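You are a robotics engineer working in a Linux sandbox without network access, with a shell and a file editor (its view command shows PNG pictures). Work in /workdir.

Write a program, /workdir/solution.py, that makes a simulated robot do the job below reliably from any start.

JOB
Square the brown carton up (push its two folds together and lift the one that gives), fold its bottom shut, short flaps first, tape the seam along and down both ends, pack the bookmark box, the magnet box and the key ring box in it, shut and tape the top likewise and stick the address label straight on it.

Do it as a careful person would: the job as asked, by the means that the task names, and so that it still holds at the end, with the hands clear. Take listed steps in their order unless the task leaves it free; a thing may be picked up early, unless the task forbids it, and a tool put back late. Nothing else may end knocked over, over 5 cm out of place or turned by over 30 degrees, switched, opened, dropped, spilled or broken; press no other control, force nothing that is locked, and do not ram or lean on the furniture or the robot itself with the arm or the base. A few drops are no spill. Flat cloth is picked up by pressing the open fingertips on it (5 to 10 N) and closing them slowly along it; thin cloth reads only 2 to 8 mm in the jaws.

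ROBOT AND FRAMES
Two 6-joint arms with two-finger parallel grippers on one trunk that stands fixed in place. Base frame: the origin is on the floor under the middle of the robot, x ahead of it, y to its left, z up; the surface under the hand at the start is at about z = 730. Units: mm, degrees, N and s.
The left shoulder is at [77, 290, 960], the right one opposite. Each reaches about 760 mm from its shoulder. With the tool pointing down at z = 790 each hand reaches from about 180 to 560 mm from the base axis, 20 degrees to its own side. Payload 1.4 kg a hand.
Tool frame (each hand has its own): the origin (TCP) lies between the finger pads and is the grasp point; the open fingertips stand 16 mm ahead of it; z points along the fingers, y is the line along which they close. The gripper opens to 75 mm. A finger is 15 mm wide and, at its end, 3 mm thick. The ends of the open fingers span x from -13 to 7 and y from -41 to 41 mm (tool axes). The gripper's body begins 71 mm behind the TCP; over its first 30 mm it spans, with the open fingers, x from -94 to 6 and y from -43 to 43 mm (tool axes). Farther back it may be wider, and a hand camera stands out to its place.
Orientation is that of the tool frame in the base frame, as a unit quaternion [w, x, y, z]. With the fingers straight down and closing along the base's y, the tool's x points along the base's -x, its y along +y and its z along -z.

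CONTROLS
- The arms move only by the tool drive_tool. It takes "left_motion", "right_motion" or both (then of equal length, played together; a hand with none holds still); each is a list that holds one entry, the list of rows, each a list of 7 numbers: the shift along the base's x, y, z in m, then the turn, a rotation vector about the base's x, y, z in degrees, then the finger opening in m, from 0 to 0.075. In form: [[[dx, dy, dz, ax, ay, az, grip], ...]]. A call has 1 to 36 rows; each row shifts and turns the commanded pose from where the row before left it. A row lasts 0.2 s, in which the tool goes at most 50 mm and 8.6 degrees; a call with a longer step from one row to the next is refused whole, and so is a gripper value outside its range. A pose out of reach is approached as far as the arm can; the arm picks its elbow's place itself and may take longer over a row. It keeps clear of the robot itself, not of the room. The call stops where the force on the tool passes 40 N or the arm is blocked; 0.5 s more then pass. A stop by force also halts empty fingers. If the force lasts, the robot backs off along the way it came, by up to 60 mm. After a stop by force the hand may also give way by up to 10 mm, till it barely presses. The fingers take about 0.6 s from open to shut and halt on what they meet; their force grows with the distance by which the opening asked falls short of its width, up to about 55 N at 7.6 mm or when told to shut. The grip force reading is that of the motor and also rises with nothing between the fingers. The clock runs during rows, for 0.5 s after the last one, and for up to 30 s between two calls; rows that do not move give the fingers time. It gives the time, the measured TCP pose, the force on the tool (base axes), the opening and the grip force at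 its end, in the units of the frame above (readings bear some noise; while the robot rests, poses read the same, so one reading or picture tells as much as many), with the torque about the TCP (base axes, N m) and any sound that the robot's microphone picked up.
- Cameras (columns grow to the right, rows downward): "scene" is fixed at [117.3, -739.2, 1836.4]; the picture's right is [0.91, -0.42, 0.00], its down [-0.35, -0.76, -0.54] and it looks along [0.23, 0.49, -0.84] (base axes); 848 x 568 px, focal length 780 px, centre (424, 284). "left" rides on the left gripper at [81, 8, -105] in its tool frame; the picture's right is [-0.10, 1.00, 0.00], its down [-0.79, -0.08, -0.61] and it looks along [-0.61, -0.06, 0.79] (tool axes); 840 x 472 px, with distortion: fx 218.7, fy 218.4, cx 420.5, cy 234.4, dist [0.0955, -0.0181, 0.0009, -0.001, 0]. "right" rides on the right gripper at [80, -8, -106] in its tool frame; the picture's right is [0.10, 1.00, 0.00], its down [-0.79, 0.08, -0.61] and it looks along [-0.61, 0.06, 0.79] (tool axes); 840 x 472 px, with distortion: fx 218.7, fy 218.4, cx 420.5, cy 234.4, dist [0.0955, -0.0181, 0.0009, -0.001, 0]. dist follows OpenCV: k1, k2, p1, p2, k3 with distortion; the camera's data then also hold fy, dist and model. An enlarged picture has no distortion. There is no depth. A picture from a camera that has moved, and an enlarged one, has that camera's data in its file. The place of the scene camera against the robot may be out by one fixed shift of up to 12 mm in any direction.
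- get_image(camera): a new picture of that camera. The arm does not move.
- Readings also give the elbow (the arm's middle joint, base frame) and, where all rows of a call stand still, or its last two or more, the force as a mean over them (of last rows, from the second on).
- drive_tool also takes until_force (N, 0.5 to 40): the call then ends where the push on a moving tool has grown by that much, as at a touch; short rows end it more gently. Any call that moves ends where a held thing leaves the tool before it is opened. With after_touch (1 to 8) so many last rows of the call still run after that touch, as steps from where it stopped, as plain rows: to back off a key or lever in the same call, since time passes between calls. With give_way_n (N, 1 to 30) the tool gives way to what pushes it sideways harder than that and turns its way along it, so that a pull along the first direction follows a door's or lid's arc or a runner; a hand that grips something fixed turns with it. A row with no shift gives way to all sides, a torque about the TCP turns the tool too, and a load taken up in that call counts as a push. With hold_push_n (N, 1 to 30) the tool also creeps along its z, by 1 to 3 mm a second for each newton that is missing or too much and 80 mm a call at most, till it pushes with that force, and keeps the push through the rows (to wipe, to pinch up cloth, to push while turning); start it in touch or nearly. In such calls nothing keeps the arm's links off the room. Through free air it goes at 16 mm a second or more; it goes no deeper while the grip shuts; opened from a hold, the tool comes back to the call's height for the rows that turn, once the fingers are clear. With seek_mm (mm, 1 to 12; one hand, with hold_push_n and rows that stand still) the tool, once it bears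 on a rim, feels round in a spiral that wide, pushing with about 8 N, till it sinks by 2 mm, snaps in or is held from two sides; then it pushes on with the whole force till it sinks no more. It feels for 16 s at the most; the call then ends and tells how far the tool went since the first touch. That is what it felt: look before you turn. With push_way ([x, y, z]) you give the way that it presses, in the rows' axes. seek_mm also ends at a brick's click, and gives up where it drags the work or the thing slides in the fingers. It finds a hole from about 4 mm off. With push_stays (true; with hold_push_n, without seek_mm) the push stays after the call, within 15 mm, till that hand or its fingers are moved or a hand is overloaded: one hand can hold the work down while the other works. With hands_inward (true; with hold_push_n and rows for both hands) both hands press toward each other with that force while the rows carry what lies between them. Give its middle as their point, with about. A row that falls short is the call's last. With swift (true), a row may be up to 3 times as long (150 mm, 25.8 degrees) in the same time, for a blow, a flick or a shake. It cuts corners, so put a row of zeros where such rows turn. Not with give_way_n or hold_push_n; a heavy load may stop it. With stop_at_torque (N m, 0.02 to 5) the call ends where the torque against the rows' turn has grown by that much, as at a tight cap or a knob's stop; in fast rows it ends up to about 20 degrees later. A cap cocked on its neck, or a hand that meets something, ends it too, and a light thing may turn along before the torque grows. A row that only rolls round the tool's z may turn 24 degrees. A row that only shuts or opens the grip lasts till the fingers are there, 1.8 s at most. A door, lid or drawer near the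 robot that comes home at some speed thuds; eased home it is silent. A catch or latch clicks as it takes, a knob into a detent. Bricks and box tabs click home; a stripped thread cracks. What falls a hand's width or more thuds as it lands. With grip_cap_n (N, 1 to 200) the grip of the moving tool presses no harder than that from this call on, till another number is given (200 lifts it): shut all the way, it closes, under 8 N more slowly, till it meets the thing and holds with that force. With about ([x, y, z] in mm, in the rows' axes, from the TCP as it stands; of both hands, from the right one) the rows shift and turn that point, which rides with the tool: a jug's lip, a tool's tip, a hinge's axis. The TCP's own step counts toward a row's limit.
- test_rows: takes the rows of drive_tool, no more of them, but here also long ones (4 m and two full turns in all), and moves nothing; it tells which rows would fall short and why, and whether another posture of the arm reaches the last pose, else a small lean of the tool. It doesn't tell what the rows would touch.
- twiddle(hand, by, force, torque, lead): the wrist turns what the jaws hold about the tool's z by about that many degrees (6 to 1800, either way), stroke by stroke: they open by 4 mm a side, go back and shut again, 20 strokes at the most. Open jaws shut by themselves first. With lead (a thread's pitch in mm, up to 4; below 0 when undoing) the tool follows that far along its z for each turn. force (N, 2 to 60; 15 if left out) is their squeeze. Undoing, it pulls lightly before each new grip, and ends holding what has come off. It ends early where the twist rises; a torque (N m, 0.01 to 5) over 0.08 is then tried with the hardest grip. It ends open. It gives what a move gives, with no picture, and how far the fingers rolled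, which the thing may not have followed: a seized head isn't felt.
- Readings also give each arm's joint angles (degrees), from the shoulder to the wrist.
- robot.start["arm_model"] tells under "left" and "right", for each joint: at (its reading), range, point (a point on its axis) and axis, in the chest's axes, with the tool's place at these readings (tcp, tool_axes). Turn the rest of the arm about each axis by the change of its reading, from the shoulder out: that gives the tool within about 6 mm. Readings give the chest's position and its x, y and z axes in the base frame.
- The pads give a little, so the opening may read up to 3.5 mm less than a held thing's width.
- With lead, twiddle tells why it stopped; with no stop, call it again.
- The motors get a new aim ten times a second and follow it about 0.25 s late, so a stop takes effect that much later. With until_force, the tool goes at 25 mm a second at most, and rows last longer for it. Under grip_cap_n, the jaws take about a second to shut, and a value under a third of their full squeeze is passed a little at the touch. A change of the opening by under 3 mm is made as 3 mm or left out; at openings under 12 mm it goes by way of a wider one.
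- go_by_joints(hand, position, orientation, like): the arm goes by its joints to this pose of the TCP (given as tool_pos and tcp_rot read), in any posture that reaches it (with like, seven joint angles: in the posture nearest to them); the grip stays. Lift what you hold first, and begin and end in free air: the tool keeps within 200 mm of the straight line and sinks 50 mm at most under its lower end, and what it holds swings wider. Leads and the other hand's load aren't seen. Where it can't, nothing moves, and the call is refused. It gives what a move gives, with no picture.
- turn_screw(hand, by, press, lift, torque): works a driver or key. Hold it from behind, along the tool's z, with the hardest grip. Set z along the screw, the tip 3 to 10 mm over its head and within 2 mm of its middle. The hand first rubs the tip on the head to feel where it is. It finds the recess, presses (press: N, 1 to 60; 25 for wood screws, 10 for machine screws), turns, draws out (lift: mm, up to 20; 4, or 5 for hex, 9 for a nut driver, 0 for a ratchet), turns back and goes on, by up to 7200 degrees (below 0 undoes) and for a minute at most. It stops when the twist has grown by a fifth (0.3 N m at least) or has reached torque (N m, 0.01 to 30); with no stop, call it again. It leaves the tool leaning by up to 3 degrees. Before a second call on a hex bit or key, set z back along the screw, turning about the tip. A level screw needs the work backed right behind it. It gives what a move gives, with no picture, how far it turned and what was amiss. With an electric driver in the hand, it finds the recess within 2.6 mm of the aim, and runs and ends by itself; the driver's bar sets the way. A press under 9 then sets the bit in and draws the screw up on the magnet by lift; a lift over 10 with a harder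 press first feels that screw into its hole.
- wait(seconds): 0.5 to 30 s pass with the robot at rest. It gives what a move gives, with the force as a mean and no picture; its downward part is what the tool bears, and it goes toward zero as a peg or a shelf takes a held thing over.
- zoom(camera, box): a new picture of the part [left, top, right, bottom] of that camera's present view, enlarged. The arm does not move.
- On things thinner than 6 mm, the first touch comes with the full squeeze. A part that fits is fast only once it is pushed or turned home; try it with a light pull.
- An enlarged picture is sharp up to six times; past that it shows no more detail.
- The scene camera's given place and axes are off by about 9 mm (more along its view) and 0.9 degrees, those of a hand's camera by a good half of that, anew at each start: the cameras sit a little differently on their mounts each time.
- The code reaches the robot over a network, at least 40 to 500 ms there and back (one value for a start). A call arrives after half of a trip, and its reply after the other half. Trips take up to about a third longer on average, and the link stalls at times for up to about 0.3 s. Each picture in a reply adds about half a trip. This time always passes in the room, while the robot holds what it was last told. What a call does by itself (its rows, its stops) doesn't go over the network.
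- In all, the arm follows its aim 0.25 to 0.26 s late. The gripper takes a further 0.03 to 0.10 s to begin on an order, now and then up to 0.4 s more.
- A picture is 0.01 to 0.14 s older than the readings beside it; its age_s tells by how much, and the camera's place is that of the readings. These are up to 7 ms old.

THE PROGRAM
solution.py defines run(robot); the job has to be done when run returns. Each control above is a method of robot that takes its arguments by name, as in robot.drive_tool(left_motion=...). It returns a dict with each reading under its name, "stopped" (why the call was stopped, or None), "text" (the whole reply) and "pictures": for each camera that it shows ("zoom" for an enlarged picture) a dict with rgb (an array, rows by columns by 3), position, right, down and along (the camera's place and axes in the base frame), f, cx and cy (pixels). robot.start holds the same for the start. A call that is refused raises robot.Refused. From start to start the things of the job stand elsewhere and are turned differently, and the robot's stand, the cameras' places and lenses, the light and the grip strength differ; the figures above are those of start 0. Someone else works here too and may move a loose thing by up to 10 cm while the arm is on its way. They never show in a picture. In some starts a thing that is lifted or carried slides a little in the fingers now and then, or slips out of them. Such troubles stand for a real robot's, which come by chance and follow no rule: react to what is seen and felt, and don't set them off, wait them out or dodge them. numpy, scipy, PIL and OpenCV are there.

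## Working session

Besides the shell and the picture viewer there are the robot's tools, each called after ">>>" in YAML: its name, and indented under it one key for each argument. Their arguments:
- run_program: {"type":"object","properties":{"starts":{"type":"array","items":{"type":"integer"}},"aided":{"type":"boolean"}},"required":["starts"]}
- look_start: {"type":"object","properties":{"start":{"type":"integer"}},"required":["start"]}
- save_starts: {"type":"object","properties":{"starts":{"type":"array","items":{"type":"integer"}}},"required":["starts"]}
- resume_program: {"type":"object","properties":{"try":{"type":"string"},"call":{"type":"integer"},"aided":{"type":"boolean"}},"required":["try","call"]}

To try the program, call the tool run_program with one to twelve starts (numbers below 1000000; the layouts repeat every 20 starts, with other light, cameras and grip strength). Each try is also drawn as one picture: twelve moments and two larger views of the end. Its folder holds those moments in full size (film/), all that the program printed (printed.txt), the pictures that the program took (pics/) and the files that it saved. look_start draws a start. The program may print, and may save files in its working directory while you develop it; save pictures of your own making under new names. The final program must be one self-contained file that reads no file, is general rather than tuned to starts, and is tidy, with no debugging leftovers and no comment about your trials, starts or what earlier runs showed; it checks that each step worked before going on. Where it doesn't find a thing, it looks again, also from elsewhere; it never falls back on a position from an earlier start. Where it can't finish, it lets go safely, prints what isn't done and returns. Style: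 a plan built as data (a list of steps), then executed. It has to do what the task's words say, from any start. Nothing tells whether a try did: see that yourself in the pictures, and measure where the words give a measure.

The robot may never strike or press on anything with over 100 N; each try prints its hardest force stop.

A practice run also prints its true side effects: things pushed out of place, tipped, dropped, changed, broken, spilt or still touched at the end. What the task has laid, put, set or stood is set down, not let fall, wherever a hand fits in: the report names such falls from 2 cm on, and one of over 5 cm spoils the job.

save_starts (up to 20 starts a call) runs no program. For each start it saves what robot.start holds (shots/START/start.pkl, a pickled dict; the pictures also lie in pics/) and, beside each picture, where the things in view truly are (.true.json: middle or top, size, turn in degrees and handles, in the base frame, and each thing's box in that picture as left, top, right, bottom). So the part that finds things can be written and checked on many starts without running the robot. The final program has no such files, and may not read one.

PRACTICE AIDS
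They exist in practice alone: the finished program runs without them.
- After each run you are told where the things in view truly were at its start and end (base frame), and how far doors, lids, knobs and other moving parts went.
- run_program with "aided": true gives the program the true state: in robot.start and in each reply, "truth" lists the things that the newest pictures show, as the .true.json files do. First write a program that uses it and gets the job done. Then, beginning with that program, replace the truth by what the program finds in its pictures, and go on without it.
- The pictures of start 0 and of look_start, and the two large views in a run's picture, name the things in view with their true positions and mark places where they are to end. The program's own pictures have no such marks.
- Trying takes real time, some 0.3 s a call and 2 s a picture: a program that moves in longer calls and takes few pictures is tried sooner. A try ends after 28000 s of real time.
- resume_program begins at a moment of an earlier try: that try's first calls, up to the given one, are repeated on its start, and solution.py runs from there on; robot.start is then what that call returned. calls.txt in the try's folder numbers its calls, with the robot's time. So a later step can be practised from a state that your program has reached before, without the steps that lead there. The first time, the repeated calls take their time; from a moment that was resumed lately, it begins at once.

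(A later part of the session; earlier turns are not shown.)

```bash
cd /workdir; dev/L 130 | grep -v "stopped in row" | sed 's/ b:.*//'
```

```text
#3 folds t=33 L[446.3  39.4 760.5] F[0.  0.5 0.8] g0 R[ 460.7 -379.   765.4] F[-1.5  1.5  0.7] g18 in[404, -91, 814] y-88 w8
#6 th9.1 t=38 R[ 460.4 -348.5  754.1] F[-0.4 -5.6  1.8] g18 in[404, -80, 814] y-87 w4
#7 th15 t=39 R[ 461.1 -347.6  766.7] F[ 1.5 -4.9 -0.3] g19 in[404, -80, 813] y-87 w8
#8 th30 t=41 R[ 459.8 -336.6  804.3] F[ 2.2 -8.2  0.8] g18 in[404, -79, 813] y-87 w22
#9 th45 t=42 R[ 457.7 -314.2  836.7] F[  2.5 -10.8   4.2] g19 in[404, -78, 814] y-88 w36
#10 th60 t=45 R[ 455.6 -279.1  869.9] F[ -1.6 -10.7   8.6] g20 in[404, -78, 814] y-88 w54
#11 th75 t=46 R[ 454.  -227.7  895.9] F[ 3.7 -4.5  9.8] g20 in[404, -79, 814] y-88 w78
#12 th86 t=48 R[ 452.8 -195.2  901.6] F[ 2.9 -1.5  8.6] g18 in[403, -79, 815] y-88 w91
  !! unreachable slide right 2 (13, (array([-19. ,  59. ,  47.9,  91.5,  50.7, -27.6]), np.float64(-3.5275022568366694))) [ 460.9 
#13 slide t=49 L[445.3  36.5 745.9] F[3.4 2.4 5.2] g0 R[ 452.3 -220.4  902. ] F[ 1.4 -1.7  2.1] g18 in[403, -82, 814] y-88 w82
#14 left off t=52 L[443.7 286.  914.5] F[-1.8 -0.7  0.3] g0 in[401, -29, 819] y-87 w60
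#15 th100 t=55 R[ 453.7 -115.1  892.1] F[-0.8 -0.2 -0.9] g18 in[395, 69, 815] y-86 w61
#16 th115 t=57 R[450.7 -78.5 881.6] F[-2.7 -1.9  0.9] g18 in[395, 118, 813] y-87 w55
#17 th130 t=58 R[448.8 -46.5 861.4] F[-2.4 -4.3  2.2] g18 in[399, 174, 813] y-89 w43
#18 th150 t=60 R[446.  -34.1 820.7] F[ -0.9 -12.1   5.9] g18 in[415, 206, 814] y-93 w25
#19 back t=65 R[ 458.6 -172.8  892.8] F[-2.1  0.4  0.1] g18 in[415, 206, 814] y-93 w29
#20 off t=66 R[ 457.2 -203.6  919.8] F[ 0.1  0.5 -0.2] g18 in[415, 206, 814] y-93 w29
#21 w t=68 L[444.  286.  914.8] F[-1.3 -0.4 -1.1] g0 R[ 457.3 -203.6  920. ] F[-0.7  0.1 -1.1] g18 in[415, 206, 814] y-93 w29
#24 th100 t=79 R[ 452.9 -113.2  892.7] F[-2.2 -0.6 -0.7] g18 in[415, 206, 814] y-93 w29
#25 th115 t=80 R[450.6 -77.4 881.8] F[-1.1  0.   0.3] g18 in[415, 206, 814] y-93 w29
#26 th130 t=82 R[449.4 -42.5 862.6] F[-2.4 -0.5  0. ] g18 in[415, 206, 814] y-93 w29
#27 th150 t=84 R[448.3  -7.5 822.7] F[-2.2 -1.9 -0.5] g18 in[415, 206, 814] y-93 w23
#28 th165 t=85 R[447.6   9.2 786.5] F[-2.1 -2.1 -0.2] g18 in[418, 203, 817] y-94 w11
  >> th177 29 heard: thud
#29 th177 t=87 R[446.7  14.8 759. ] F[-1.2 -2.6  8. ] g18 in[418, 202, 817] y-94 w2
#30 back t=93 R[ 456.8 -173.1  892.3] F[-1.7  0.5  0.9] g18 in[418, 205, 814] y-94 w3
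#31 off t=94 R[ 456.8 -205.1  921.9] F[-1.8  0.6 -0.9] g18 in[418, 205, 814] y-94 w3
#32 w t=96 L[444.  286.  914.8] F[-1.9  0.1 -0.6] g0 R[ 456.9 -205.2  921.9] F[-1.9  0.2  0.1] g18 in[418, 205, 814] y-94 w3
#33 w t=117 L[444.  286.  914.8] F[-2.7 -0.4 -0.7] g0 R[ 456.9 -205.2  921.9] F[-2.  -0.5  0. ] g18 in[418, 205, 814] y-94 w3
```

```bash
cd /workdir; sed -i "s/if bad: print('  !! unreachable',tag,h,len(bad),bad\[-1\],seq\[h\]\[bad\[-1\]\[0\]\]\[0\])/if bad: raise RuntimeError(f'unreachable {tag} {h} {len(bad)} {bad[-1]} {seq[h][bad[-1][0]][0]}')/" dev/lib.py; sed -i 's/\[40,50,42,10\]))@tool(0)/[40,50,40,10]))@tool(0,np.interp(th,[10,80,130,170],[0,20,20,5]))/' dev/c2.py; cd dev; python3 - <<'E'
from kin import *
def tool(az,tilt=0,roll=0): return Rz(az)@Ry(-tilt)@DOWN@Rz(roll)
for y in(-195,-335):
  for t in(0,10,20,30): print(y,t,ik('right',[455,y,902],Rx(40)@tool(0,t)))
E
./mk c1.py c2.py t9.py
```

```text
-195 0 (array([-0.2, 41. , 75.5, 63.7, 50. , -0.3]), np.float64(24.329738703542944))
-195 10 (array([-0.7, 30.7, 91.9, 45. , 50.6,  7.4]), np.float64(42.961422716810944))
-195 20 (array([ -0.8,  22. , 106.3,  26.9,  52.5,  15.1]), np.float64(50.51280824307983))
-195 30 (array([ -0.3,  14.8, 119.1,   9.2,  56. ,  22.5]), np.float64(54.00539259588575))
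-335 0 (array([-17.9,  52.2,  56.4,  86. ,  52.3, -22.9]), np.float64(2.04623384032476))
-335 10 (array([-19.5,  40.8,  75. ,  67.8,  49.1, -17.2]), np.float64(20.195047816692806))
-335 20 (array([-20.9,  31.1,  91.1,  49.7,  46.7, -10.3]), np.float64(38.34719275413539))
-335 30 (array([-22. ,  22.7, 105.7,  30.6,  45.3,  -2.2]), np.float64(43.28004839940518))
```

>>> resume_program:
  try: "015_start7"
  call: 14
  aided: true

```text
start 7: the program ran to its end; ended at 118 s after 35 calls; force stops 0; side effects: order bookmarks on the floor; picture: runs/018_start7/film.png
truly, at the start (base frame, mm): brown carton middle [443.0, -89.0, 732.0], turned -87.0 degrees; bookmark box middle [459.0, 279.0, 742.0], turned 51.0 degrees; brown carton inside top [399.0, -92.0, 813.0], turned -87.0 degrees; magnet box middle [523.0, 127.0, 746.0], turned 24.0 degrees; key ring box middle [373.0, 126.0, 744.0], turned -145.0 degrees; address label middle [695.0, 114.0, 805.0], turned -94.0 degrees; brown carton left bottom flap middle [354.0, -64.0, 738.0], turned to 0.0 degrees (shut 90.0, open 0.0); brown carton front bottom flap middle [352.0, -94.0, 732.0], turned to 0.0 degrees (shut 90.0, open 0.0); brown carton left wall middle [441.0, -59.0, 738.0], turned to 2.0 degrees (shut 90.0, open 0.0); brown carton back bottom flap middle [361.0, -254.0, 741.0], turned to 0.0 degrees (shut 90.0, open 0.0); brown carton right bottom flap middle [367.0, -284.0, 735.0], turned to -0.0 degrees (shut 90.0, open 0.0); brown carton back wall middle [452.0, -249.0, 741.0], turned to 178.0 degrees (shut 90.0, open 0.0); brown carton left top flap middle [529.0, -54.0, 738.0], turned to 0.0 degrees (shut 90.0, open 0.0); brown carton front top flap middle [534.0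, -84.0, 732.0], turned to 0.0 degrees (shut 90.0, open 0.0); brown carton right wall middle [454.0, -279.0, 735.0], turned to 2.0 degrees (shut 90.0, open 0.0); chipboard gift tag middle [170.0, 690.0, 761.0], turned 6.0 degrees
truly, at the end (base frame, mm): brown carton middle [465.0, 201.0, 732.0], turned -94.0 degrees; brown carton inside top [420.0, 205.0, 813.0], turned -94.0 degrees; magnet box middle [565.0, 334.0, 746.0], turned -5.0 degrees; key ring box middle [361.0, 344.0, 744.0], turned 180.0 degrees; address label middle [695.0, 114.0, 805.0], turned -94.0 degrees; brown carton left wall middle [467.0, 232.0, 740.0], turned to 3.4 degrees (shut 90.0, open 0.0); brown carton left bottom flap middle [380.0, 238.0, 740.0], turned to 0.1 degrees (shut 90.0, open 0.0); brown carton front bottom flap middle [374.0, 208.0, 732.0], turned to 0.3 degrees (shut 90.0, open 0.0); brown carton left top flap middle [554.0, 225.0, 740.0], turned to 0.1 degrees (shut 90.0, open 0.0); brown carton front top flap middle [556.0, 194.0, 732.0], turned to 0.2 degrees (shut 90.0, open 0.0); brown carton right wall middle [450.0, 12.0, 737.0], turned to 3.4 degrees (shut 90.0, open 0.0); brown carton right top flap middle [538.0, 5.0, 737.0], turned to 0.0 degrees (shut 90.0, open 0.0); brown carton back wall middle [453.0, 42.0, 745.0], turned to 176.6 degrees (shut 90.0, open 0.0); brown carton right bottom flap middle [363.0, 19.0, 737.0], turned to 0.0 degrees (shut 90.0, open 0.0); brown carton back bottom flap middle [362.0, 49.0, 745.0], turned to -0.0 degrees (shut 90.0, open 0.0); brown carton back top flap middle [544.0, 35.0, 745.0], turned to 0.0 degrees (shut 90.0, open 0.0)
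truly, parts that move: brown carton left bottom flap turns from 90 (shut) to 0 (open) degrees: 0 at the start, 0 to 0.9 on the way, 0.1 at the end; brown carton front bottom flap turns from 90 (shut) to 0 (open) degrees: 0 at the start, 0 to 1.2 on the way, 0.3 at the end; brown carton left wall turns from 90 (shut) to 0 (open) degrees: 2 at the start, 2 to 91.7 on the way, 3.4 at the end; brown carton back bottom flap turns from 90 (shut) to 0 (open) degrees: 0 at the start, -0.1 to 0 on the way, -0 at the end; brown carton right bottom flap turns from 90 (shut) to 0 (open) degrees: -0 at the start, -0 to -0 on the way, 0 at the end; brown carton back wall turns from 90 (shut) to 0 (open) degrees: 178 at the start, 88.3 to 178 on the way, 176.6 at the end; brown carton left top flap turns from 90 (shut) to 0 (open) degrees: 0 at the start, 0 to 0.3 on the way, 0.1 at the end; brown carton front top flap turns from 90 (shut) to 0 (open) degrees: 0 at the start, 0 to 0.3 on the way, 0.2 at the end
```

```bash
cd /workdir; dev/L 130 | grep -v "stopped in row" | sed 's/ b:.*//' | tail -n +7
```

```text
#11 th75 t=46 R[ 453.4 -226.1  899.2] F[-0.4 -5.5 12.6] g20 in[405, -78, 814] y-87 w79
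#12 th86 t=48 R[ 451.8 -193.5  905.4] F[ 1.3 -2.1  9.6] g18 in[405, -79, 815] y-87 w92
#13 slide t=49 L[445.3  38.5 745.7] F[3.7 2.1 6. ] g0 R[ 454.4 -223.1  905.3] F[ 0.1 -2.5  1.9] g18 in[406, -80, 814] y-87 w81
#14 left off t=52 L[443.9 286.8 913.6] F[-2.9 -0.2 -0.5] g0 in[404, -29, 820] y-87 w59
#15 th100 t=55 R[ 452.6 -115.9  893.4] F[-0.1 -2.6  1.6] g18 in[397, 68, 813] y-86 w61
#16 th115 t=57 R[450.4 -79.5 882.6] F[-1.6 -2.4  1.9] g18 in[397, 121, 813] y-87 w53
#17 th130 t=58 R[448.  -47.7 860.8] F[-1.7 -2.3  0. ] g18 in[403, 177, 813] y-89 w40
#18 th150 t=60 R[445.9 -36.  818.2] F[ -0.8 -11.    3. ] g18 in[418, 206, 814] y-93 w22
#19 back t=65 R[ 457.4 -174.4  893.8] F[-1.  -0.3  0.2] g18 in[418, 205, 813] y-93 w30
#20 off t=66 R[ 455.2 -205.   920.5] F[ 0.5 -0.3 -0.8] g18 in[418, 205, 813] y-93 w30
#21 w t=68 L[444.1 287.  913.6] F[-1.5 -0.2 -0.6] g0 R[ 455.2 -205.1  920.4] F[ 0.1 -0.8 -0.4] g18 in[418, 205, 813] y-93 w30
#24 th100 t=79 R[ 452.2 -113.3  894.4] F[-0.1 -0.1 -0.2] g18 in[418, 205, 813] y-93 w30
#25 th115 t=80 R[449.6 -77.7 883. ] F[-0.8 -0.9  0.6] g18 in[418, 205, 813] y-93 w30
#26 th130 t=82 R[447.6 -43.1 864.2] F[-0.3  0.4  0.8] g18 in[418, 205, 813] y-93 w30
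#27 th150 t=84 R[447.1  -7.8 824.5] F[-2.3 -1.7  0.4] g18 in[418, 205, 814] y-93 w23
#28 th165 t=85 R[447.5   8.6 787.6] F[-2.7 -1.1  0.9] g18 in[419, 204, 815] y-94 w10
  >> th177 29 heard: thud
#29 th177 t=87 R[446.5  14.1 760.2] F[-1.1 -3.2  7.1] g18 in[420, 202, 817] y-94 w2
#30 back t=93 R[ 455.7 -173.5  893.9] F[ 1.1 -0.8 -0.2] g18 in[420, 205, 813] y-94 w3
#31 off t=94 R[ 455.5 -205.3  921.7] F[-0.4  1.  -0.1] g18 in[420, 205, 813] y-94 w3
#32 w t=96 L[444.1 286.9 913.6] F[-2.4 -0.6 -0.3] g0 R[ 455.5 -205.3  921.7] F[-0.5  0.  -0.7] g18 in[420, 205, 813] y-94 w3
#33 w t=117 L[444.1 286.9 913.6] F[-2.2  0.5 -0.9] g0 R[ 455.5 -205.3  921.8] F[ 0.6 -0.3  0.2] g18 in[420, 205, 813] y-94 w3
```

```bash
cd /workdir/dev; python3 - <<'E'
from an import *
R=recs('018')
for r,c in R[9:12]:
    print(r['stopped'],r['time_s'],c['left'][0],c['right'][0]); 
print(R[10][0]['text'])
E
sed -n 26,29p ../runs/018_start7/calls.txt
```

```text
None 47.6 [446.   38.  744.3] [ 453.9 -204.2  890.9]
stopped in row 4 (right hand): the held thing left the tool; the commanded pose is now the measured one 49.1 [ 450.9 -101.9  744.3] [ 458.7 -344.1  890.9]
None 52.4 [445.3 288.5 915.7] [ 454.4 -223.1  905.3]
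time_s: 49.1
left_tool_pos: [445.3, 38.5, 745.7]
left_tcp_rot: [0.001, -0.026, 0.978, -0.208]
left_contact_force: [3.7, 2.1, 6.0]
left_torque: [0.08, 0.0, -0.01]
left_finger_gap: 0.0
left_finger_force: 45.8
left_joint angles: [24.2, 56.8, 0.0, 79.3, 32.9, 68.6, 29.3]
left_elbow: [280.0, 201.0, 1104.9]
right_tool_pos: [454.4, -223.1, 905.3]
right_tcp_rot: [0.156, 0.048, 0.908, 0.387]
right_contact_force: [0.1, -2.5, 1.9]
right_torque: [0.02, 0.02, 0.01]
right_finger_gap: 17.5
right_finger_force: 1.0
right_joint angles: [-6.9, 24.9, 0.0, 103.5, 31.7, 43.9, 7.7]
right_elbow: [190.0, -316.0, 1199.1]
left joints allow a turn about the tool's z of: [150.0, -90.0]
right joints allow a turn about the tool's z of: [110.0, -130.0]
chest position: [0.0, -0.0, 959.9]
chest axes: [[1.0, -0.0001, 0.0001], [0.0001, 1.0, 0.0], [-0.0001, 0.0, 1.0]]
stopped in row 4 (right hand): the held thing left the tool; the commanded pose is now the measured one
26 47.6 s drive_tool
27 49.1 s drive_tool
28 52.4 s drive_tool
29 55.3 s drive_tool
```

```bash
cd /workdir; python3 - <<'E'
s=open('dev/lib.py').read()
s=s.replace("                if s.r['stopped']: break\n","                if s.r['stopped'] and 'until_force' not in kw and not lax: s.show('STOP '+s.r['stopped']); s.look(); raise RuntimeError(s.r['stopped'])\n                if s.r['stopped']: break\n").replace("tag=None,**kw):","tag=None,lax=False,**kw):")
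s=s.replace("        s.truth={}; s.note(robot.start); s.n=0\n","        s.truth={}; s.note(robot.start); s.n=0\n")
open('dev/lib.py','w').write(s)
E
cat > dev/t10.py <<'E'
def heading(az,tilt): return Rz(az)@V(np.sin(np.radians(tilt)),0,-np.cos(np.radians(tilt)))
def sflap(b,h,A,Q,angles):
    s=1 if h=='left' else -1
    hinge=A+Q@[-47,0 if s>0 else -220,0]
    R=Q@frame(heading(-55*s,55),[.82,.57*s,0])
    def at(a,off=0,z=50):
        a=np.radians(a); return hinge+Q@V(-58*np.cos(a)-(6+off)*np.sin(a),s*(-58*np.sin(a)+(6+off)*np.cos(a)),z)-R@[7,0,16]
    b.go({h:(at(0,40,170),R,0)},{h:(at(0,20),)},tag='at flap')
    for a in angles: b.go({h:(at(a),)},v=8,tag=f'a{a}')
    return at
def run(robot):
    b=Bot(robot); b.look('left');b.look('right'); b.g['right']=18
    A,Q=cframe(b)
    at=sflap(b,'left',A,Q,(20,40,60,80,100,115))
    b.look('left')
    b.go(dict(right=(b.cmd['right'][0]+[0,-10,40],)),v=8,tag='right off',lax=True)
    b.go(dict(left=(at(100),)),v=8,tag='back');b.go(dict(left=(at(80),)),v=8,tag='back');b.go(dict(left=(at(60),)),v=8,tag='back');b.go(dict(left=(at(30),)),v=8,tag='back')
    b.wait(5); b.show('w'); b.look('left')
E
dev/mk c1.py t10.py; sed -n 27,29p runs/016_start7/calls.txt
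```

```text
27 48.4 s drive_tool
28 51.0 s drive_tool
29 52.9 s drive_tool
```

>>> resume_program:
  try: "016_start7"
  call: 28
  aided: true

```text
start 7: the program crashed; ended at 64 s after 8 calls; force stops 0; side effects: order carton right is still touched; order carton back is still touched; order carton left bottom is still touched; picture: runs/019_start7/film.png
truly, at the start (base frame, mm): brown carton middle [443.0, -89.0, 732.0], turned -87.0 degrees; bookmark box middle [459.0, 279.0, 742.0], turned 51.0 degrees; brown carton inside top [399.0, -92.0, 813.0], turned -87.0 degrees; magnet box middle [523.0, 127.0, 746.0], turned 24.0 degrees; key ring box middle [373.0, 126.0, 744.0], turned -145.0 degrees; address label middle [695.0, 114.0, 805.0], turned -94.0 degrees; brown carton left bottom flap middle [354.0, -64.0, 738.0], turned to 0.0 degrees (shut 90.0, open 0.0); brown carton front bottom flap middle [352.0, -94.0, 732.0], turned to 0.0 degrees (shut 90.0, open 0.0); brown carton left wall middle [441.0, -59.0, 738.0], turned to 2.0 degrees (shut 90.0, open 0.0); brown carton back bottom flap middle [361.0, -254.0, 741.0], turned to 0.0 degrees (shut 90.0, open 0.0); brown carton right bottom flap middle [367.0, -284.0, 735.0], turned to -0.0 degrees (shut 90.0, open 0.0); brown carton back wall middle [452.0, -249.0, 741.0], turned to 178.0 degrees (shut 90.0, open 0.0); brown carton left top flap middle [529.0, -54.0, 738.0], turned to 0.0 degrees (shut 90.0, open 0.0); brown carton front top flap middle [534.0, -84.0, 732.0], turned to 0.0 degrees (shut 90.0, open 0.0); brown carton right wall middle [454.0, -279.0, 735.0], turned to 2.0 degrees (shut 90.0, open 0.0); chipboard gift tag middle [170.0, 690.0, 761.0],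 turned 6.0 degrees
truly, at the end (base frame, mm): brown carton middle [477.0, -79.0, 732.0], turned -91.0 degrees; bookmark box middle [459.0, 279.0, 742.0], turned 51.0 degrees; brown carton inside top [432.0, -78.0, 813.0], turned -91.0 degrees; magnet box middle [523.0, 127.0, 746.0], turned 24.0 degrees; key ring box middle [373.0, 126.0, 744.0], turned -145.0 degrees; address label middle [695.0, 114.0, 805.0], turned -94.0 degrees; brown carton left bottom flap middle [401.0, 15.0, 816.0], turned to 40.7 degrees (shut 90.0, open 0.0); brown carton front bottom flap middle [386.0, -77.0, 732.0], turned to 0.2 degrees (shut 90.0, open 0.0); brown carton right wall middle [475.0, -183.0, 814.0], turned to 95.1 degrees (shut 90.0, open 0.0); brown carton right bottom flap middle [387.0, -182.0, 813.0], turned to -0.0 degrees (shut 90.0, open 0.0); brown carton back wall middle [477.0, -64.0, 895.0], turned to 84.9 degrees (shut 90.0, open 0.0); brown carton left wall middle [480.0, 40.0, 813.0], turned to 95.1 degrees (shut 90.0, open 0.0); brown carton right top flap middle [562.0, -185.0, 813.0], turned to -0.0 degrees (shut 90.0, open 0.0); brown carton back bottom flap middle [386.0, -62.0, 896.0], turned to -1.6 degrees (shut 90.0, open 0.0); brown carton back top flap middle [569.0, -66.0, 895.0], turned to 0.0 degrees (shut 90.0, open 0.0); brown carton left top flap middle [567.0, 38.0, 813.0], turned to 0.0 degrees (shut 90.0, open 0.0)
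truly, parts that move: brown carton left bottom flap turns from 90 (shut) to 0 (open) degrees: 0 at the start, 0 to 47.5 on the way, 40.7 at the end; brown carton front bottom flap turns from 90 (shut) to 0 (open) degrees: 0 at the start, 0 to 0.2 on the way, 0.2 at the end; brown carton left wall turns from 90 (shut) to 0 (open) degrees: 2 at the start, 2 to 95.1 on the way, 95.1 at the end; brown carton back bottom flap turns from 90 (shut) to 0 (open) degrees: 0 at the start, -1.6 to 0 on the way, -1.6 at the end; brown carton right bottom flap turns from 90 (shut) to 0 (open) degrees: -0 at the start, -0 to -0 on the way, -0 at the end; brown carton back wall turns from 90 (shut) to 0 (open) degrees: 178 at the start, 84.9 to 178 on the way, 84.9 at the end; brown carton left top flap turns from 90 (shut) to 0 (open) degrees: 0 at the start, 0 to 0 on the way, 0 at the end; brown carton front top flap turns from 90 (shut) to 0 (open) degrees: 0 at the start, 0 to 0 on the way, 0 at the end
Traceback (most recent call last):
  File "solution.py", line 170, in run
    at=sflap(b,'left',A,Q,(20,40,60,80,100,115))
  File "solution.py", line 165, in sflap
    for a in angles: b.go({h:(at(a),)},v=8,tag=f'a{a}')
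                     ~~~~^^^^^^^^^^^^^^^^^^^^^^^^^^^^^^
  File "solution.py", line 99, in go
    if s.r['stopped'] and 'until_force' not in kw and not lax: s.show('STOP '+s.r['stopped']); s.look(); raise RuntimeError(s.r['stopped'])
                                                                                                         ^^^^^^^^^^^^^^^^^^^^^^^^^^^^^^^^^^
RuntimeError: stopped in row 3 (right hand): the held thing left the tool; the commanded pose is now the measured one
```

```bash
cd /workdir; dev/L 130 | grep -v "stopped in row" | sed 's/ t:.*//'; dev/mont.py - pics 2 0.8 -2:
```

```text
#3 at flap t=58 L[323.5  62.3 790.6] F[0.5 1.1 2.1] g0 in[405, -76, 813] y-87 w93 b:0,-0,0,-0
#4 a20 t=60 L[329.1  31.1 785.8] F[-0.4  4.4  1.2] g0 in[405, -76, 813] y-87 w93 b:14,-0,0,-0
#5 a40 t=61 L[336.3  14.1 783.4] F[-2.3  4.7  0.2] g0 in[405, -76, 813] y-87 w93 b:29,-0,0,-0
#6 a60 t=62 L[349.1  -0.1 780.4] F[-5.2  4.1  0.8] g0 in[405, -76, 813] y-87 w93 b:48,-0,0,-0
/workdir/runs/019_start7 2 (1356, 454)
```

View /workdir/w/a.png

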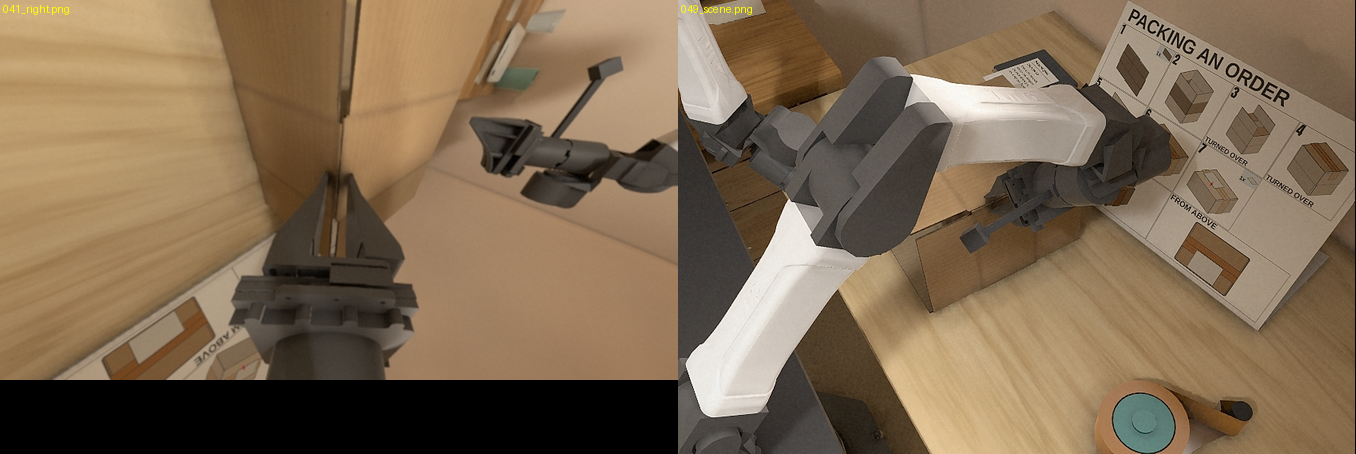

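```bash
cd /workdir/dev; cat > g1.py <<'E'
from kin import *
def tool(az,tilt=0,roll=0): return Rz(az)@Ry(-tilt)@DOWN@Rz(roll)
O=np.array([142,-51,0.]); N0=np.array([[0,1,0],[0,0,-1],[-1,0,0.]])
def margin(hand,c,top,h,Rg,G):
    Q=Rz(h-90); worst=99; low=1e9
    for s,dz,psi in((122,-45,0),(122,11,0),(60,11,10),(0,11,25),(-60,11,40),(-122,11,50),(-122,-45,55),(-135,-70,30)):
        R=Q@N0@Rz(psi); o=np.array([*c,top])+Q@[s,0,dz]; p=o+R@(G-O)
        q,m=ik(hand,p,R@Rg); worst=min(worst,m)
        if q is not None:
            for w in fk(hand,q,True)[2][2:4]:
                if np.hypot(max(w[0]-140,0),max(w[2]-893,0))<50: worst=min(worst,-1)
    return worst
for name,Rg,G in(('fin t0',tool(0),[-65,-17,0]),('fin t30',tool(0,30),[-42,-17,0]),('fin t40',tool(0,40),[-40,-17,3]),('cam t0',tool(0,0,180),[-30,-17,0]),('cam t30',tool(0,30,180),[-40,-17,0]),('cam t45',tool(0,45,180),[-40,-17,0])):
  print(name)
  for c in((320,0),(380,0),(440,0),(500,0),(320,-100),(380,-100),(440,-100),(380,-200),(440,-200)):
    print('  ',c,' '.join('%d:%d/%d'%(h,*[margin('right',c,t,h,Rg,np.array(G,float)) for t in(837,917)]) for h in range(-30,181,15) if min(margin('right',c,t,h,Rg,np.array(G,float)) for t in(837,917))>0))
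E
python3 g1.py
```

```text
fin t0
   (320, 0) 
   (380, 0) 
   (440, 0) 
   (500, 0) 
   (320, -100) 
   (380, -100) 
   (440, -100) 
   (380, -200) 
   (440, -200) 
fin t30
   (320, 0) 
   (380, 0) 
   (440, 0) 
   (500, 0) 
   (320, -100) 
   (380, -100) 
   (440, -100) 
   (380, -200) 
   (440, -200) 
fin t40
   (320, 0) 
   (380, 0) 
   (440, 0) 
   (500, 0) 
   (320, -100) 
   (380, -100) 
   (440, -100) 
   (380, -200) 
   (440, -200) 
cam t0
   (320, 0) 0:1/7 15:2/15 30:9/20 45:12/29 60:0/23
   (380, 0) 0:9/12 15:12/22 30:16/30 45:12/29
   (440, 0) 15:17/28 30:20/39 45:13/30 60:0/23
   (500, 0) 15:21/34 30:26/41 45:15/31 60:3/24
   (320, -100) 30:6/17
   (380, -100) 15:7/18 30:9/27
   (440, -100) -15:7/12 0:11/21 15:16/29 30:11/28
   (380, -200) 15:5/21
   (440, -200) -30:0/9 -15:2/15 0:11/22 15:9/27
cam t30
   (320, 0) 45:17/17 60:22/22 75:28/29 90:10/12
   (380, 0) 45:22/22 60:30/30 75:27/20
   (440, 0) 45:28/28 60:38/24
   (500, 0) 45:34/25
   (320, -100) 30:14/14 45:16/16 60:19/19 75:13/21
   (380, -100) 30:17/17 45:21/21 60:24/27 75:7/11
   (440, -100) 30:21/21 45:29/29 60:25/25
   (380, -200) 15:15/15 30:17/17 45:21/21 60:10/16
   (440, -200) 15:18/18 30:24/24 45:23/31
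cam t45
   (320, 0) 60:22/21 75:25/4
   (380, 0) 
   (440, 0) 
   (500, 0) 
   (320, -100) 45:19/0 60:21/18 75:22/1
   (380, -100) 45:22/21 60:24/7
   (440, -100) 45:25/12
   (380, -200) 30:21/10 45:22/13
   (440, -200) 30:23/21
```

```bash
cd /workdir/dev; python3 - <<'E'
from u import *
import pickle
ims=[]
for s in range(20):
    S=pickle.load(open(f'/workdir/shots/{s}/start.pkl','rb'))
    T={}
    for f in glob.glob(f'/workdir/shots/{s}/pics/*.true.json'):
        for t in json.load(open(f))['things']: T[t['name']]=t
    c=S['pictures']['scene']; c={k:(np.array(v) if isinstance(v,list) else v) for k,v in c.items()}
    im=ortho(c,730,850,450,1200,780,3.)
    im=(255*(im/255.)**.75).astype('u1')
    px=lambda p:(int((450-p[1])/3),int((850-p[0])/3))
    for x in range(100,850,100): im[int((850-x)/3),::5]=255
    for y in range(-700,450,100): im[::5,int((450-y)/3)]=255
    t=T['brown carton']; Q=Rz(t['yaw']+90)
    cv2.polylines(im,[np.array([px(t['centre']+Q@[a,b,0]) for a,b in((131,110),(131,-270),(-131,-270),(-131,110))])],True,(255,0,0),1)
    for n,col in(('bookmark box',(0,255,0)),('magnet box',(255,255,0)),('key ring box',(255,0,255)),('address label',(0,255,255))):
        if n in T:
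            t=T[n]; Q=Rz(t['yaw']); a,b=np.array(t['size'][:2])/2
            cv2.polylines(im,[np.array([px(t['centre']+Q@[i*a,j*b,0]) for i,j in((1,1),(1,-1),(-1,-1),(-1,1))])],True,col,1)
    cv2.putText(im,str(s),(3,18),0,.6,(255,255,255),2); ims.append(im)
save(np.vstack([np.hstack(ims[i:i+4]) for i in range(0,20,4)]),'lay')
E
```

```text
Traceback (most recent call last):
  File "<stdin>", line 15, in <module>
KeyError: 'brown carton'
```

View /workdir/w/lay.png

```text
The path /workdir/w/lay.png does not exist. Please provide a valid path.
```

```bash
cd /workdir/dev; cat > lay.py <<'E'
from u import *
import pickle
def truth(s):
    T={}
    for f in glob.glob(f'/workdir/shots/{s}/pics/*.true.json'):
        for t in json.load(open(f))['things']: T[t['name']]=t
    if 'brown carton' not in T:
        for n,t in list(T.items()):
            if n=='brown carton inside': Q=Rz(t['yaw']+90); T['brown carton']=dict(centre=np.array(t['top'])+Q@[45,0,-81],yaw=t['yaw'])
    return T
def start(s):
    S=pickle.load(open(f'/workdir/shots/{s}/start.pkl','rb'))
    S['pictures']={n:{k:(np.array(v) if isinstance(v,list) else v) for k,v in c.items()} for n,c in S['pictures'].items()}
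    return S
if __name__=='__main__':
  ims=[]
  for s in range(20):
    T=truth(s); c=start(s)['pictures']['scene']
    im=ortho(c,730,850,450,1200,780,3.)
    im=(255*(im/255.)**.75).astype('u1')
    px=lambda p:(int((450-p[1])/3),int((850-p[0])/3))
    for x in range(100,850,100): im[int((850-x)/3),::5]=255
    for y in range(-700,450,100): im[::5,int((450-y)/3)]=255
    if 'brown carton' in T:
      t=T['brown carton']; Q=Rz(t['yaw']+90)
      cv2.polylines(im,[np.array([px(t['centre']+Q@[a,b,0]) for a,b in((131,110),(131,-270),(-131,-270),(-131,110))])],True,(255,0,0),1)
    for n,col in(('bookmark box',(0,255,0)),('magnet box',(255,255,0)),('key ring box',(255,0,255)),('address label',(0,255,255))):
        if n in T:
            t=T[n]; Q=Rz(t['yaw']); a,b=np.array(t['size'][:2])/2
            cv2.polylines(im,[np.array([px(t['centre']+Q@[i*a,j*b,0]) for i,j in((1,1),(1,-1),(-1,-1),(-1,1))])],True,col,1)
    cv2.putText(im,str(s),(3,18),0,.6,(255,255,255),2); ims.append(im)
  save(np.vstack([np.hstack(ims[i:i+4]) for i in range(0,20,4)]),'lay')
E
python3 lay.py
```

```text
(no output)
```

View /workdir/w/lay.png

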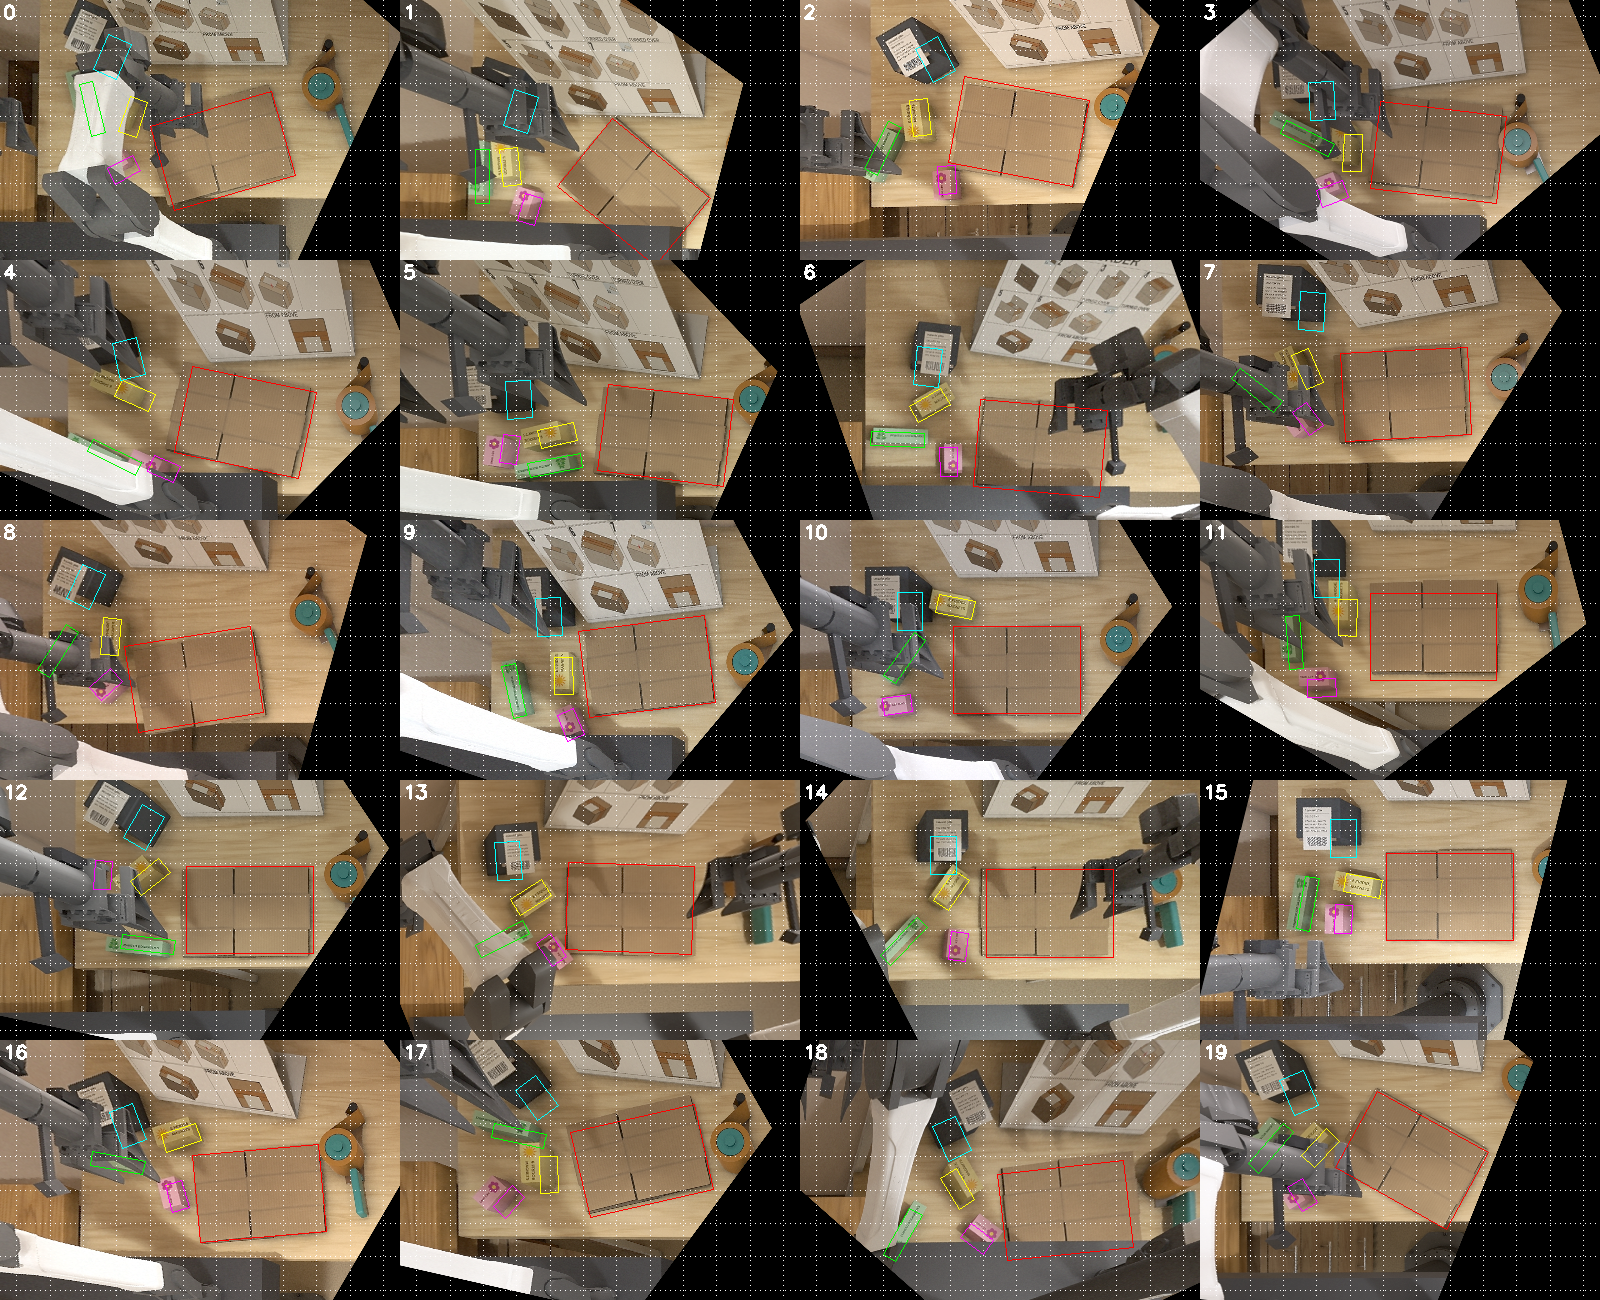

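```bash
cd /workdir/dev; cat > c3.py <<'E'
def box(c,R,half): return (np.asarray(c,float),np.asarray(R,float),np.asarray(half,float))
PLATE=box([0,0,868],np.eye(3),[140,410,25]); TABLE=box([500,0,680],np.eye(3),[900,900,50])
def gap_to(P,B):
    d=np.abs((P[:,:3]-B[0])@B[1])-B[2]
    return (np.linalg.norm(np.maximum(d,0),axis=1)+np.minimum(d.max(1),0)-P[:,3]).min()
def hull(h,p,R,g,q):
    L=[[81,8 if h=='left' else -8,-105,20],[45,0,-108,10],[-44,0,-125,38]]
    for s in(1,-1):
        L+=[[x,s*(g/2+t),z,t] for x,z,t in((3,-15,4),(0,-40,7),(-3,-60,10),(-32,-16,4),(-52,-38,7),(-82,-58,10))]
        L+=[[x,s*29,-86,15] for x in(-80,-56,-32,-8)]
    L=np.array(L,float); L[:,:3]=L[:,:3]@R.T+p
    _,e,w4,w5=fk(h,q,True)[2]
    A=[[*w5,40],[*w4,45],[*(w4+w5)/2,42]]+[[*(e+(w4-e)*t),38] for t in(0,.25,.5,.75)]
    return np.vstack([L,A])
def slack(h,p,R,g,obs):
    q,m=ik(h,p,R)
    if m<0: return m-20
    P=hull(h,p,R,g,q)
    return min(m,*[gap_to(P,B) for B in[PLATE,TABLE,*obs]])
def tube_boxes(c,R,th=90,ends=(131,131)):
    """carton frame: x along the tube (bottom at -x), y along the long wall, z from front to back wall"""
    o=[]; s=V(0,-np.cos(np.radians(th)),np.sin(np.radians(th))); x=V((ends[1]-ends[0])/2,0,0); L=sum(ends)/2
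    for k in(1,-1):
        o.append(box(c+R@(x+k*81.7*s),R,[L,110,1.7]))
        o.append(box(c+R@(x+[0,k*111.7,0]),R@Rx(90-th),[L,1.7,80]))
    return o
def turn_path(c0,R0,c1,R1,lift,n=9):
    dr=rotvec(R1@R0.T); o=[(c0,R0)]
    for t in np.linspace(0,1,n):
        R=rv(dr*t)@R0; c=c0+(c1-c0)*t; c[2]=lift(R); o.append((c,R))
    return o+[(c1,R1)]
def side_grip(h,path,th,g,ends,at=(0,0),obs=()):
    k=1 if (path[0][1][1,1]>0)==(h=='left') else -1
    s=V(0,-np.cos(np.radians(th)),np.sin(np.radians(th))); n=k*V(0,s[2],-s[1]); best=(-1e9,)
    for beta in range(-180,180,15):
        u=np.cos(np.radians(beta))*s+V(-np.sin(np.radians(beta)),0,0)
        if (path[len(path)//2][1]@u)[2]<.3: continue
        for i in(40,50,60,70):
            z=-n*np.sin(np.radians(i))-u*np.cos(np.radians(i))
            for side in(1,-1):
                Rt=frame(z,side*n); tip=V(7,0,16) if side<0 else V(-13,0,12); pt=V(at[0],k*110,0)+at[1]*s+3.4*n-Rt@tip
                m=1e9
                for c,R in path:
                    m=min(m,slack(h,c+R@pt,R@Rt,g,obs))
                    if m<best[0]: break
                else:
                    q=ik(h,c+R@pt,R@Rt)[0]
                    if q is not None: m=min(m,20+min(gap_to(hull(h,c+R@pt,R@Rt,g,q),B) for B in tube_boxes(c,R,th,ends))*3)
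                    if m>best[0]: best=(m,pt,Rt,V(0,k,0),beta,i,side)
    return best
def lowest(R,th,ends):
    s=V(0,-np.cos(np.radians(th)),np.sin(np.radians(th)))
    return -min((R@(V(x,y,0)+k*83.4*s))[2] for x in(-ends[0],ends[1]) for y in(113,-113) for k in(1,-1))
E
cat > g2.py <<'E'
from kin import *
import time
def tool(az,tilt=0,roll=0): return Rz(az)@Ry(-tilt)@DOWN@Rz(roll)
def rotvec(R): return np.degrees(Rot.from_matrix(R).as_rotvec())
def V(*a): return np.array(a,float)
exec(open('c3.py').read())
for c0,c1,yaw in(((449,-107),(400,-107),0),((449,-107),(400,-107),25),((449,-107),(400,-107),45),((370,-107),(350,-107),0),((370,-107),(350,-107),20),((370,-30),(350,-30),0),((370,-170),(350,-170),20),((520,-170),(450,-100),20)):
    th=70; R0=np.eye(3); R1=Rz(yaw)@Ry(90); lo=lambda R:730+lowest(R,th,(131,131))
    path=turn_path(V(*c0,lo(R0)),R0,V(*c1,lo(R1)),R1,lambda R:lo(R)+15)
    t=time.time(); print(c0,c1,yaw,[(round(r[0]),r[4:]) for r in[side_grip(h,path,th,40,(131,131)) for h in('left','right')]],round(time.time()-t,1))
E
python3 g2.py
```

```text
Traceback (most recent call last):
  File "/workdir/dev/g2.py", line 10, in <module>
    t=time.time(); print(c0,c1,yaw,[(round(r[0]),r[4:]) for r in[side_grip(h,path,th,40,(131,131)) for h in('left','right')]],round(time.time()-t,1))
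                                                                 ~~~~~~~~~^^^^^^^^^^^^^^^^^^^^^^^^
  File "<string>", line 44, in side_grip
  File "<string>", line 18, in slack
  File "<string>", line 12, in hull
ValueError: too many values to unpack (expected 4)
```

```bash
cd /workdir/dev; sed -i 's/_,e,w4,w5=fk(h,q,True)\[2\]/_,e,w4,w5,_=fk(h,q,True)[2]/' c3.py; python3 g2.py
```

```text
(449, -107) (400, -107) 0 [(24, (90, 60, -1)), (4, (45, 40, -1))] 0.1
(449, -107) (400, -107) 25 [(27, (60, 60, 1)), (-33, (60, 50, -1))] 0.1
(449, -107) (400, -107) 45 [(37, (45, 60, 1)), (-46, (60, 50, -1))] 0.1
(370, -107) (350, -107) 0 [(23, (75, 60, -1)), (9, (45, 50, 1))] 0.1
(370, -107) (350, -107) 20 [(26, (60, 60, 1)), (-28, (45, 60, -1))] 0.1
(370, -30) (350, -30) 0 [(22, (90, 70, -1)), (10, (30, 50, 1))] 0.1
(370, -170) (350, -170) 20 [(30, (60, 60, 1)), (-25, (60, 40, -1))] 0.1
(520, -170) (450, -100) 20 [(24, (60, 60, 1)), (-33, (75, 40, -1))] 0.1
```

```bash
cd /workdir/dev; cat > c4.py <<'E'
def carton(b):
    """centre of the tube, its axes and shear from the truth"""
    T=b.truth; th=T['left wall']['now']; c=(V(*T['left wall']['centre'])+T['right wall']['centre'])/2
    x=-unit(T['left wall']['axis']); y=V(*T['left wall']['centre'])-T['right wall']['centre']
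    y=unit(y-x*(x@y)); s=V(0,-np.cos(np.radians(th)),np.sin(np.radians(th)))
    y=rv(x*np.degrees(np.arctan2(-1.7*2*np.cos(np.radians(th)),223)))@y
    return c,np.column_stack([x,y,np.cross(x,y)]),th
def turn(b,c1,R1,ends,th=None,g=40,sq=24,at=(0,0)):
    c0,R0,th0=carton(b); th=th or th0; lo=lambda R:730+lowest(R,th,ends)
    c0[2]=lo(R0)
    path=turn_path(c0,R0,V(*c1,lo(R1)),R1,lambda R:lo(R)+18)
    G={h:side_grip(h,path,th,g,ends,at) for h in H}; print([(round(r[0]),r[4:]) for r in G.values()])
    def hands(c,R,d,up=0): return {h:(c+R@(G[h][1]+d*G[h][3])+[0,0,up],R@G[h][2],g) for h in H}
    b.go(hands(c0,R0,45,110),tag='above'); b.go(hands(c0,R0,45),hands(c0,R0,15),tag='beside')
    b.go(hands(c0,R0,-sq),v=6,tag='squeeze',lax=True); print(carton(b)[0],rotvec(carton(b)[1]@R0.T))
    for k in((1,2),(3,4,5,6),(7,8,9),(10,)):
        b.go(*[hands(*path[i],-sq) for i in k],v=12,w=5,tag='turn'); c,R,_=carton(b); print('   err',c-path[k[-1]][0],rotvec(R@path[k[-1]][1].T))
        if np.linalg.norm(c-path[k[-1]][0])>40: b.look(); raise RuntimeError('lost')
    b.go(hands(*path[-1],10),v=8,lax=True); b.go(hands(*path[-1],45),tag='let go'); b.go(hands(*path[-1],60,90),tag='up')
E
cat > t11.py <<'E'
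def run(robot):
    b=Bot(robot); b.look();b.look('left');b.look('right'); print(carton(b))
    b.go(dict(right=(V(430,-330,990),tool(30,20),40)))
    turn(b,(400,-100),Ry(90),(131,131),70)
    b.look('left');b.look('right');b.look(); print(carton(b))
E
./mk c3.py c4.py t11.py
```

```text
(no output)
```

>>> resume_program:
  try: "016_start7"
  call: 35
  aided: true

```text
start 7: the program crashed; ended at 77 s after 10 calls; force stops 0; side effects: order carton left bottom is still touched; order carton right bottom is still touched; picture: runs/020_start7/film.png
truly, at the start (base frame, mm): brown carton middle [443.0, -89.0, 732.0], turned -87.0 degrees; bookmark box middle [459.0, 279.0, 742.0], turned 51.0 degrees; brown carton inside top [399.0, -92.0, 813.0], turned -87.0 degrees; magnet box middle [523.0, 127.0, 746.0], turned 24.0 degrees; key ring box middle [373.0, 126.0, 744.0], turned -145.0 degrees; address label middle [695.0, 114.0, 805.0], turned -94.0 degrees; brown carton left bottom flap middle [354.0, -64.0, 738.0], turned to 0.0 degrees (shut 90.0, open 0.0); brown carton front bottom flap middle [352.0, -94.0, 732.0], turned to 0.0 degrees (shut 90.0, open 0.0); brown carton left wall middle [441.0, -59.0, 738.0], turned to 2.0 degrees (shut 90.0, open 0.0); brown carton back bottom flap middle [361.0, -254.0, 741.0], turned to 0.0 degrees (shut 90.0, open 0.0); brown carton right bottom flap middle [367.0, -284.0, 735.0], turned to -0.0 degrees (shut 90.0, open 0.0); brown carton back wall middle [452.0, -249.0, 741.0], turned to 178.0 degrees (shut 90.0, open 0.0); brown carton left top flap middle [529.0, -54.0, 738.0], turned to 0.0 degrees (shut 90.0, open 0.0); brown carton front top flap middle [534.0, -84.0, 732.0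], turned to 0.0 degrees (shut 90.0, open 0.0); brown carton right wall middle [454.0, -279.0, 735.0], turned to 2.0 degrees (shut 90.0, open 0.0); chipboard gift tag middle [170.0, 690.0, 761.0], turned 6.0 degrees
truly, at the end (base frame, mm): brown carton middle [485.0, -72.0, 779.0], turned -90.0 degrees; bookmark box middle [459.0, 279.0, 742.0], turned 51.0 degrees; brown carton inside top [441.0, -37.0, 853.0], turned -90.0 degrees; magnet box middle [523.0, 127.0, 746.0], turned 24.0 degrees; key ring box middle [373.0, 126.0, 744.0], turned -145.0 degrees; address label middle [695.0, 114.0, 805.0], turned -94.0 degrees; brown carton right bottom flap middle [398.0, -189.0, 906.0], turned to 2.6 degrees (shut 90.0, open 0.0); brown carton right wall middle [485.0, -192.0, 905.0], turned to 51.1 degrees (shut 90.0, open 0.0); brown carton left bottom flap middle [399.0, 11.0, 813.0], turned to 0.8 degrees (shut 90.0, open 0.0); brown carton left wall middle [486.0, 11.0, 812.0], turned to 51.1 degrees (shut 90.0, open 0.0); brown carton back bottom flap middle [395.0, -107.0, 939.0], turned to -1.3 degrees (shut 90.0, open 0.0); brown carton back wall middle [486.0, -109.0, 938.0], turned to 128.9 degrees (shut 90.0, open 0.0); brown carton front bottom flap middle [394.0, -71.0, 780.0], turned to 0.0 degrees (shut 90.0, open 0.0); brown carton right top flap middle [572.0, -193.0, 903.0], turned to -0.0 degrees (shut 90.0, open 0.0); brown carton left top flap middle [574.0, 10.0, 811.0], turned to 0.0 degrees (shut 90.0, open 0.0); brown carton back top flap middle [578.0, -110.0, 937.0], turned to 0.0 degrees (shut 90.0, open 0.0)
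truly, parts that move: brown carton left bottom flap turns from 90 (shut) to 0 (open) degrees: 0 at the start, 0 to 0.8 on the way, 0.8 at the end; brown carton front bottom flap turns from 90 (shut) to 0 (open) degrees: 0 at the start, 0 to 0 on the way, 0 at the end; brown carton left wall turns from 90 (shut) to 0 (open) degrees: 2 at the start, 2 to 123.4 on the way, 51.1 at the end; brown carton back bottom flap turns from 90 (shut) to 0 (open) degrees: 0 at the start, -1.3 to 0 on the way, -1.3 at the end; brown carton right bottom flap turns from 90 (shut) to 0 (open) degrees: -0 at the start, -0 to 5.7 on the way, 2.6 at the end; brown carton back wall turns from 90 (shut) to 0 (open) degrees: 178 at the start, 56.6 to 178 on the way, 128.9 at the end; brown carton left top flap turns from 90 (shut) to 0 (open) degrees: 0 at the start, 0 to 0 on the way, 0 at the end; brown carton front top flap turns from 90 (shut) to 0 (open) degrees: 0 at the start, 0 to 0 on the way, 0 at the end
Traceback (most recent call last):
  File "solution.py", line 216, in run
    turn(b,(400,-100),Ry(90),(131,131),70)
    ~~~~^^^^^^^^^^^^^^^^^^^^^^^^^^^^^^^^^^
  File "solution.py", line 211, in turn
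    if np.linalg.norm(c-path[k[-1]][0])>40: b.look(); raise RuntimeError('lost')
                                                      ^^^^^^^^^^^^^^^^^^^^^^^^^^
RuntimeError: lost
```

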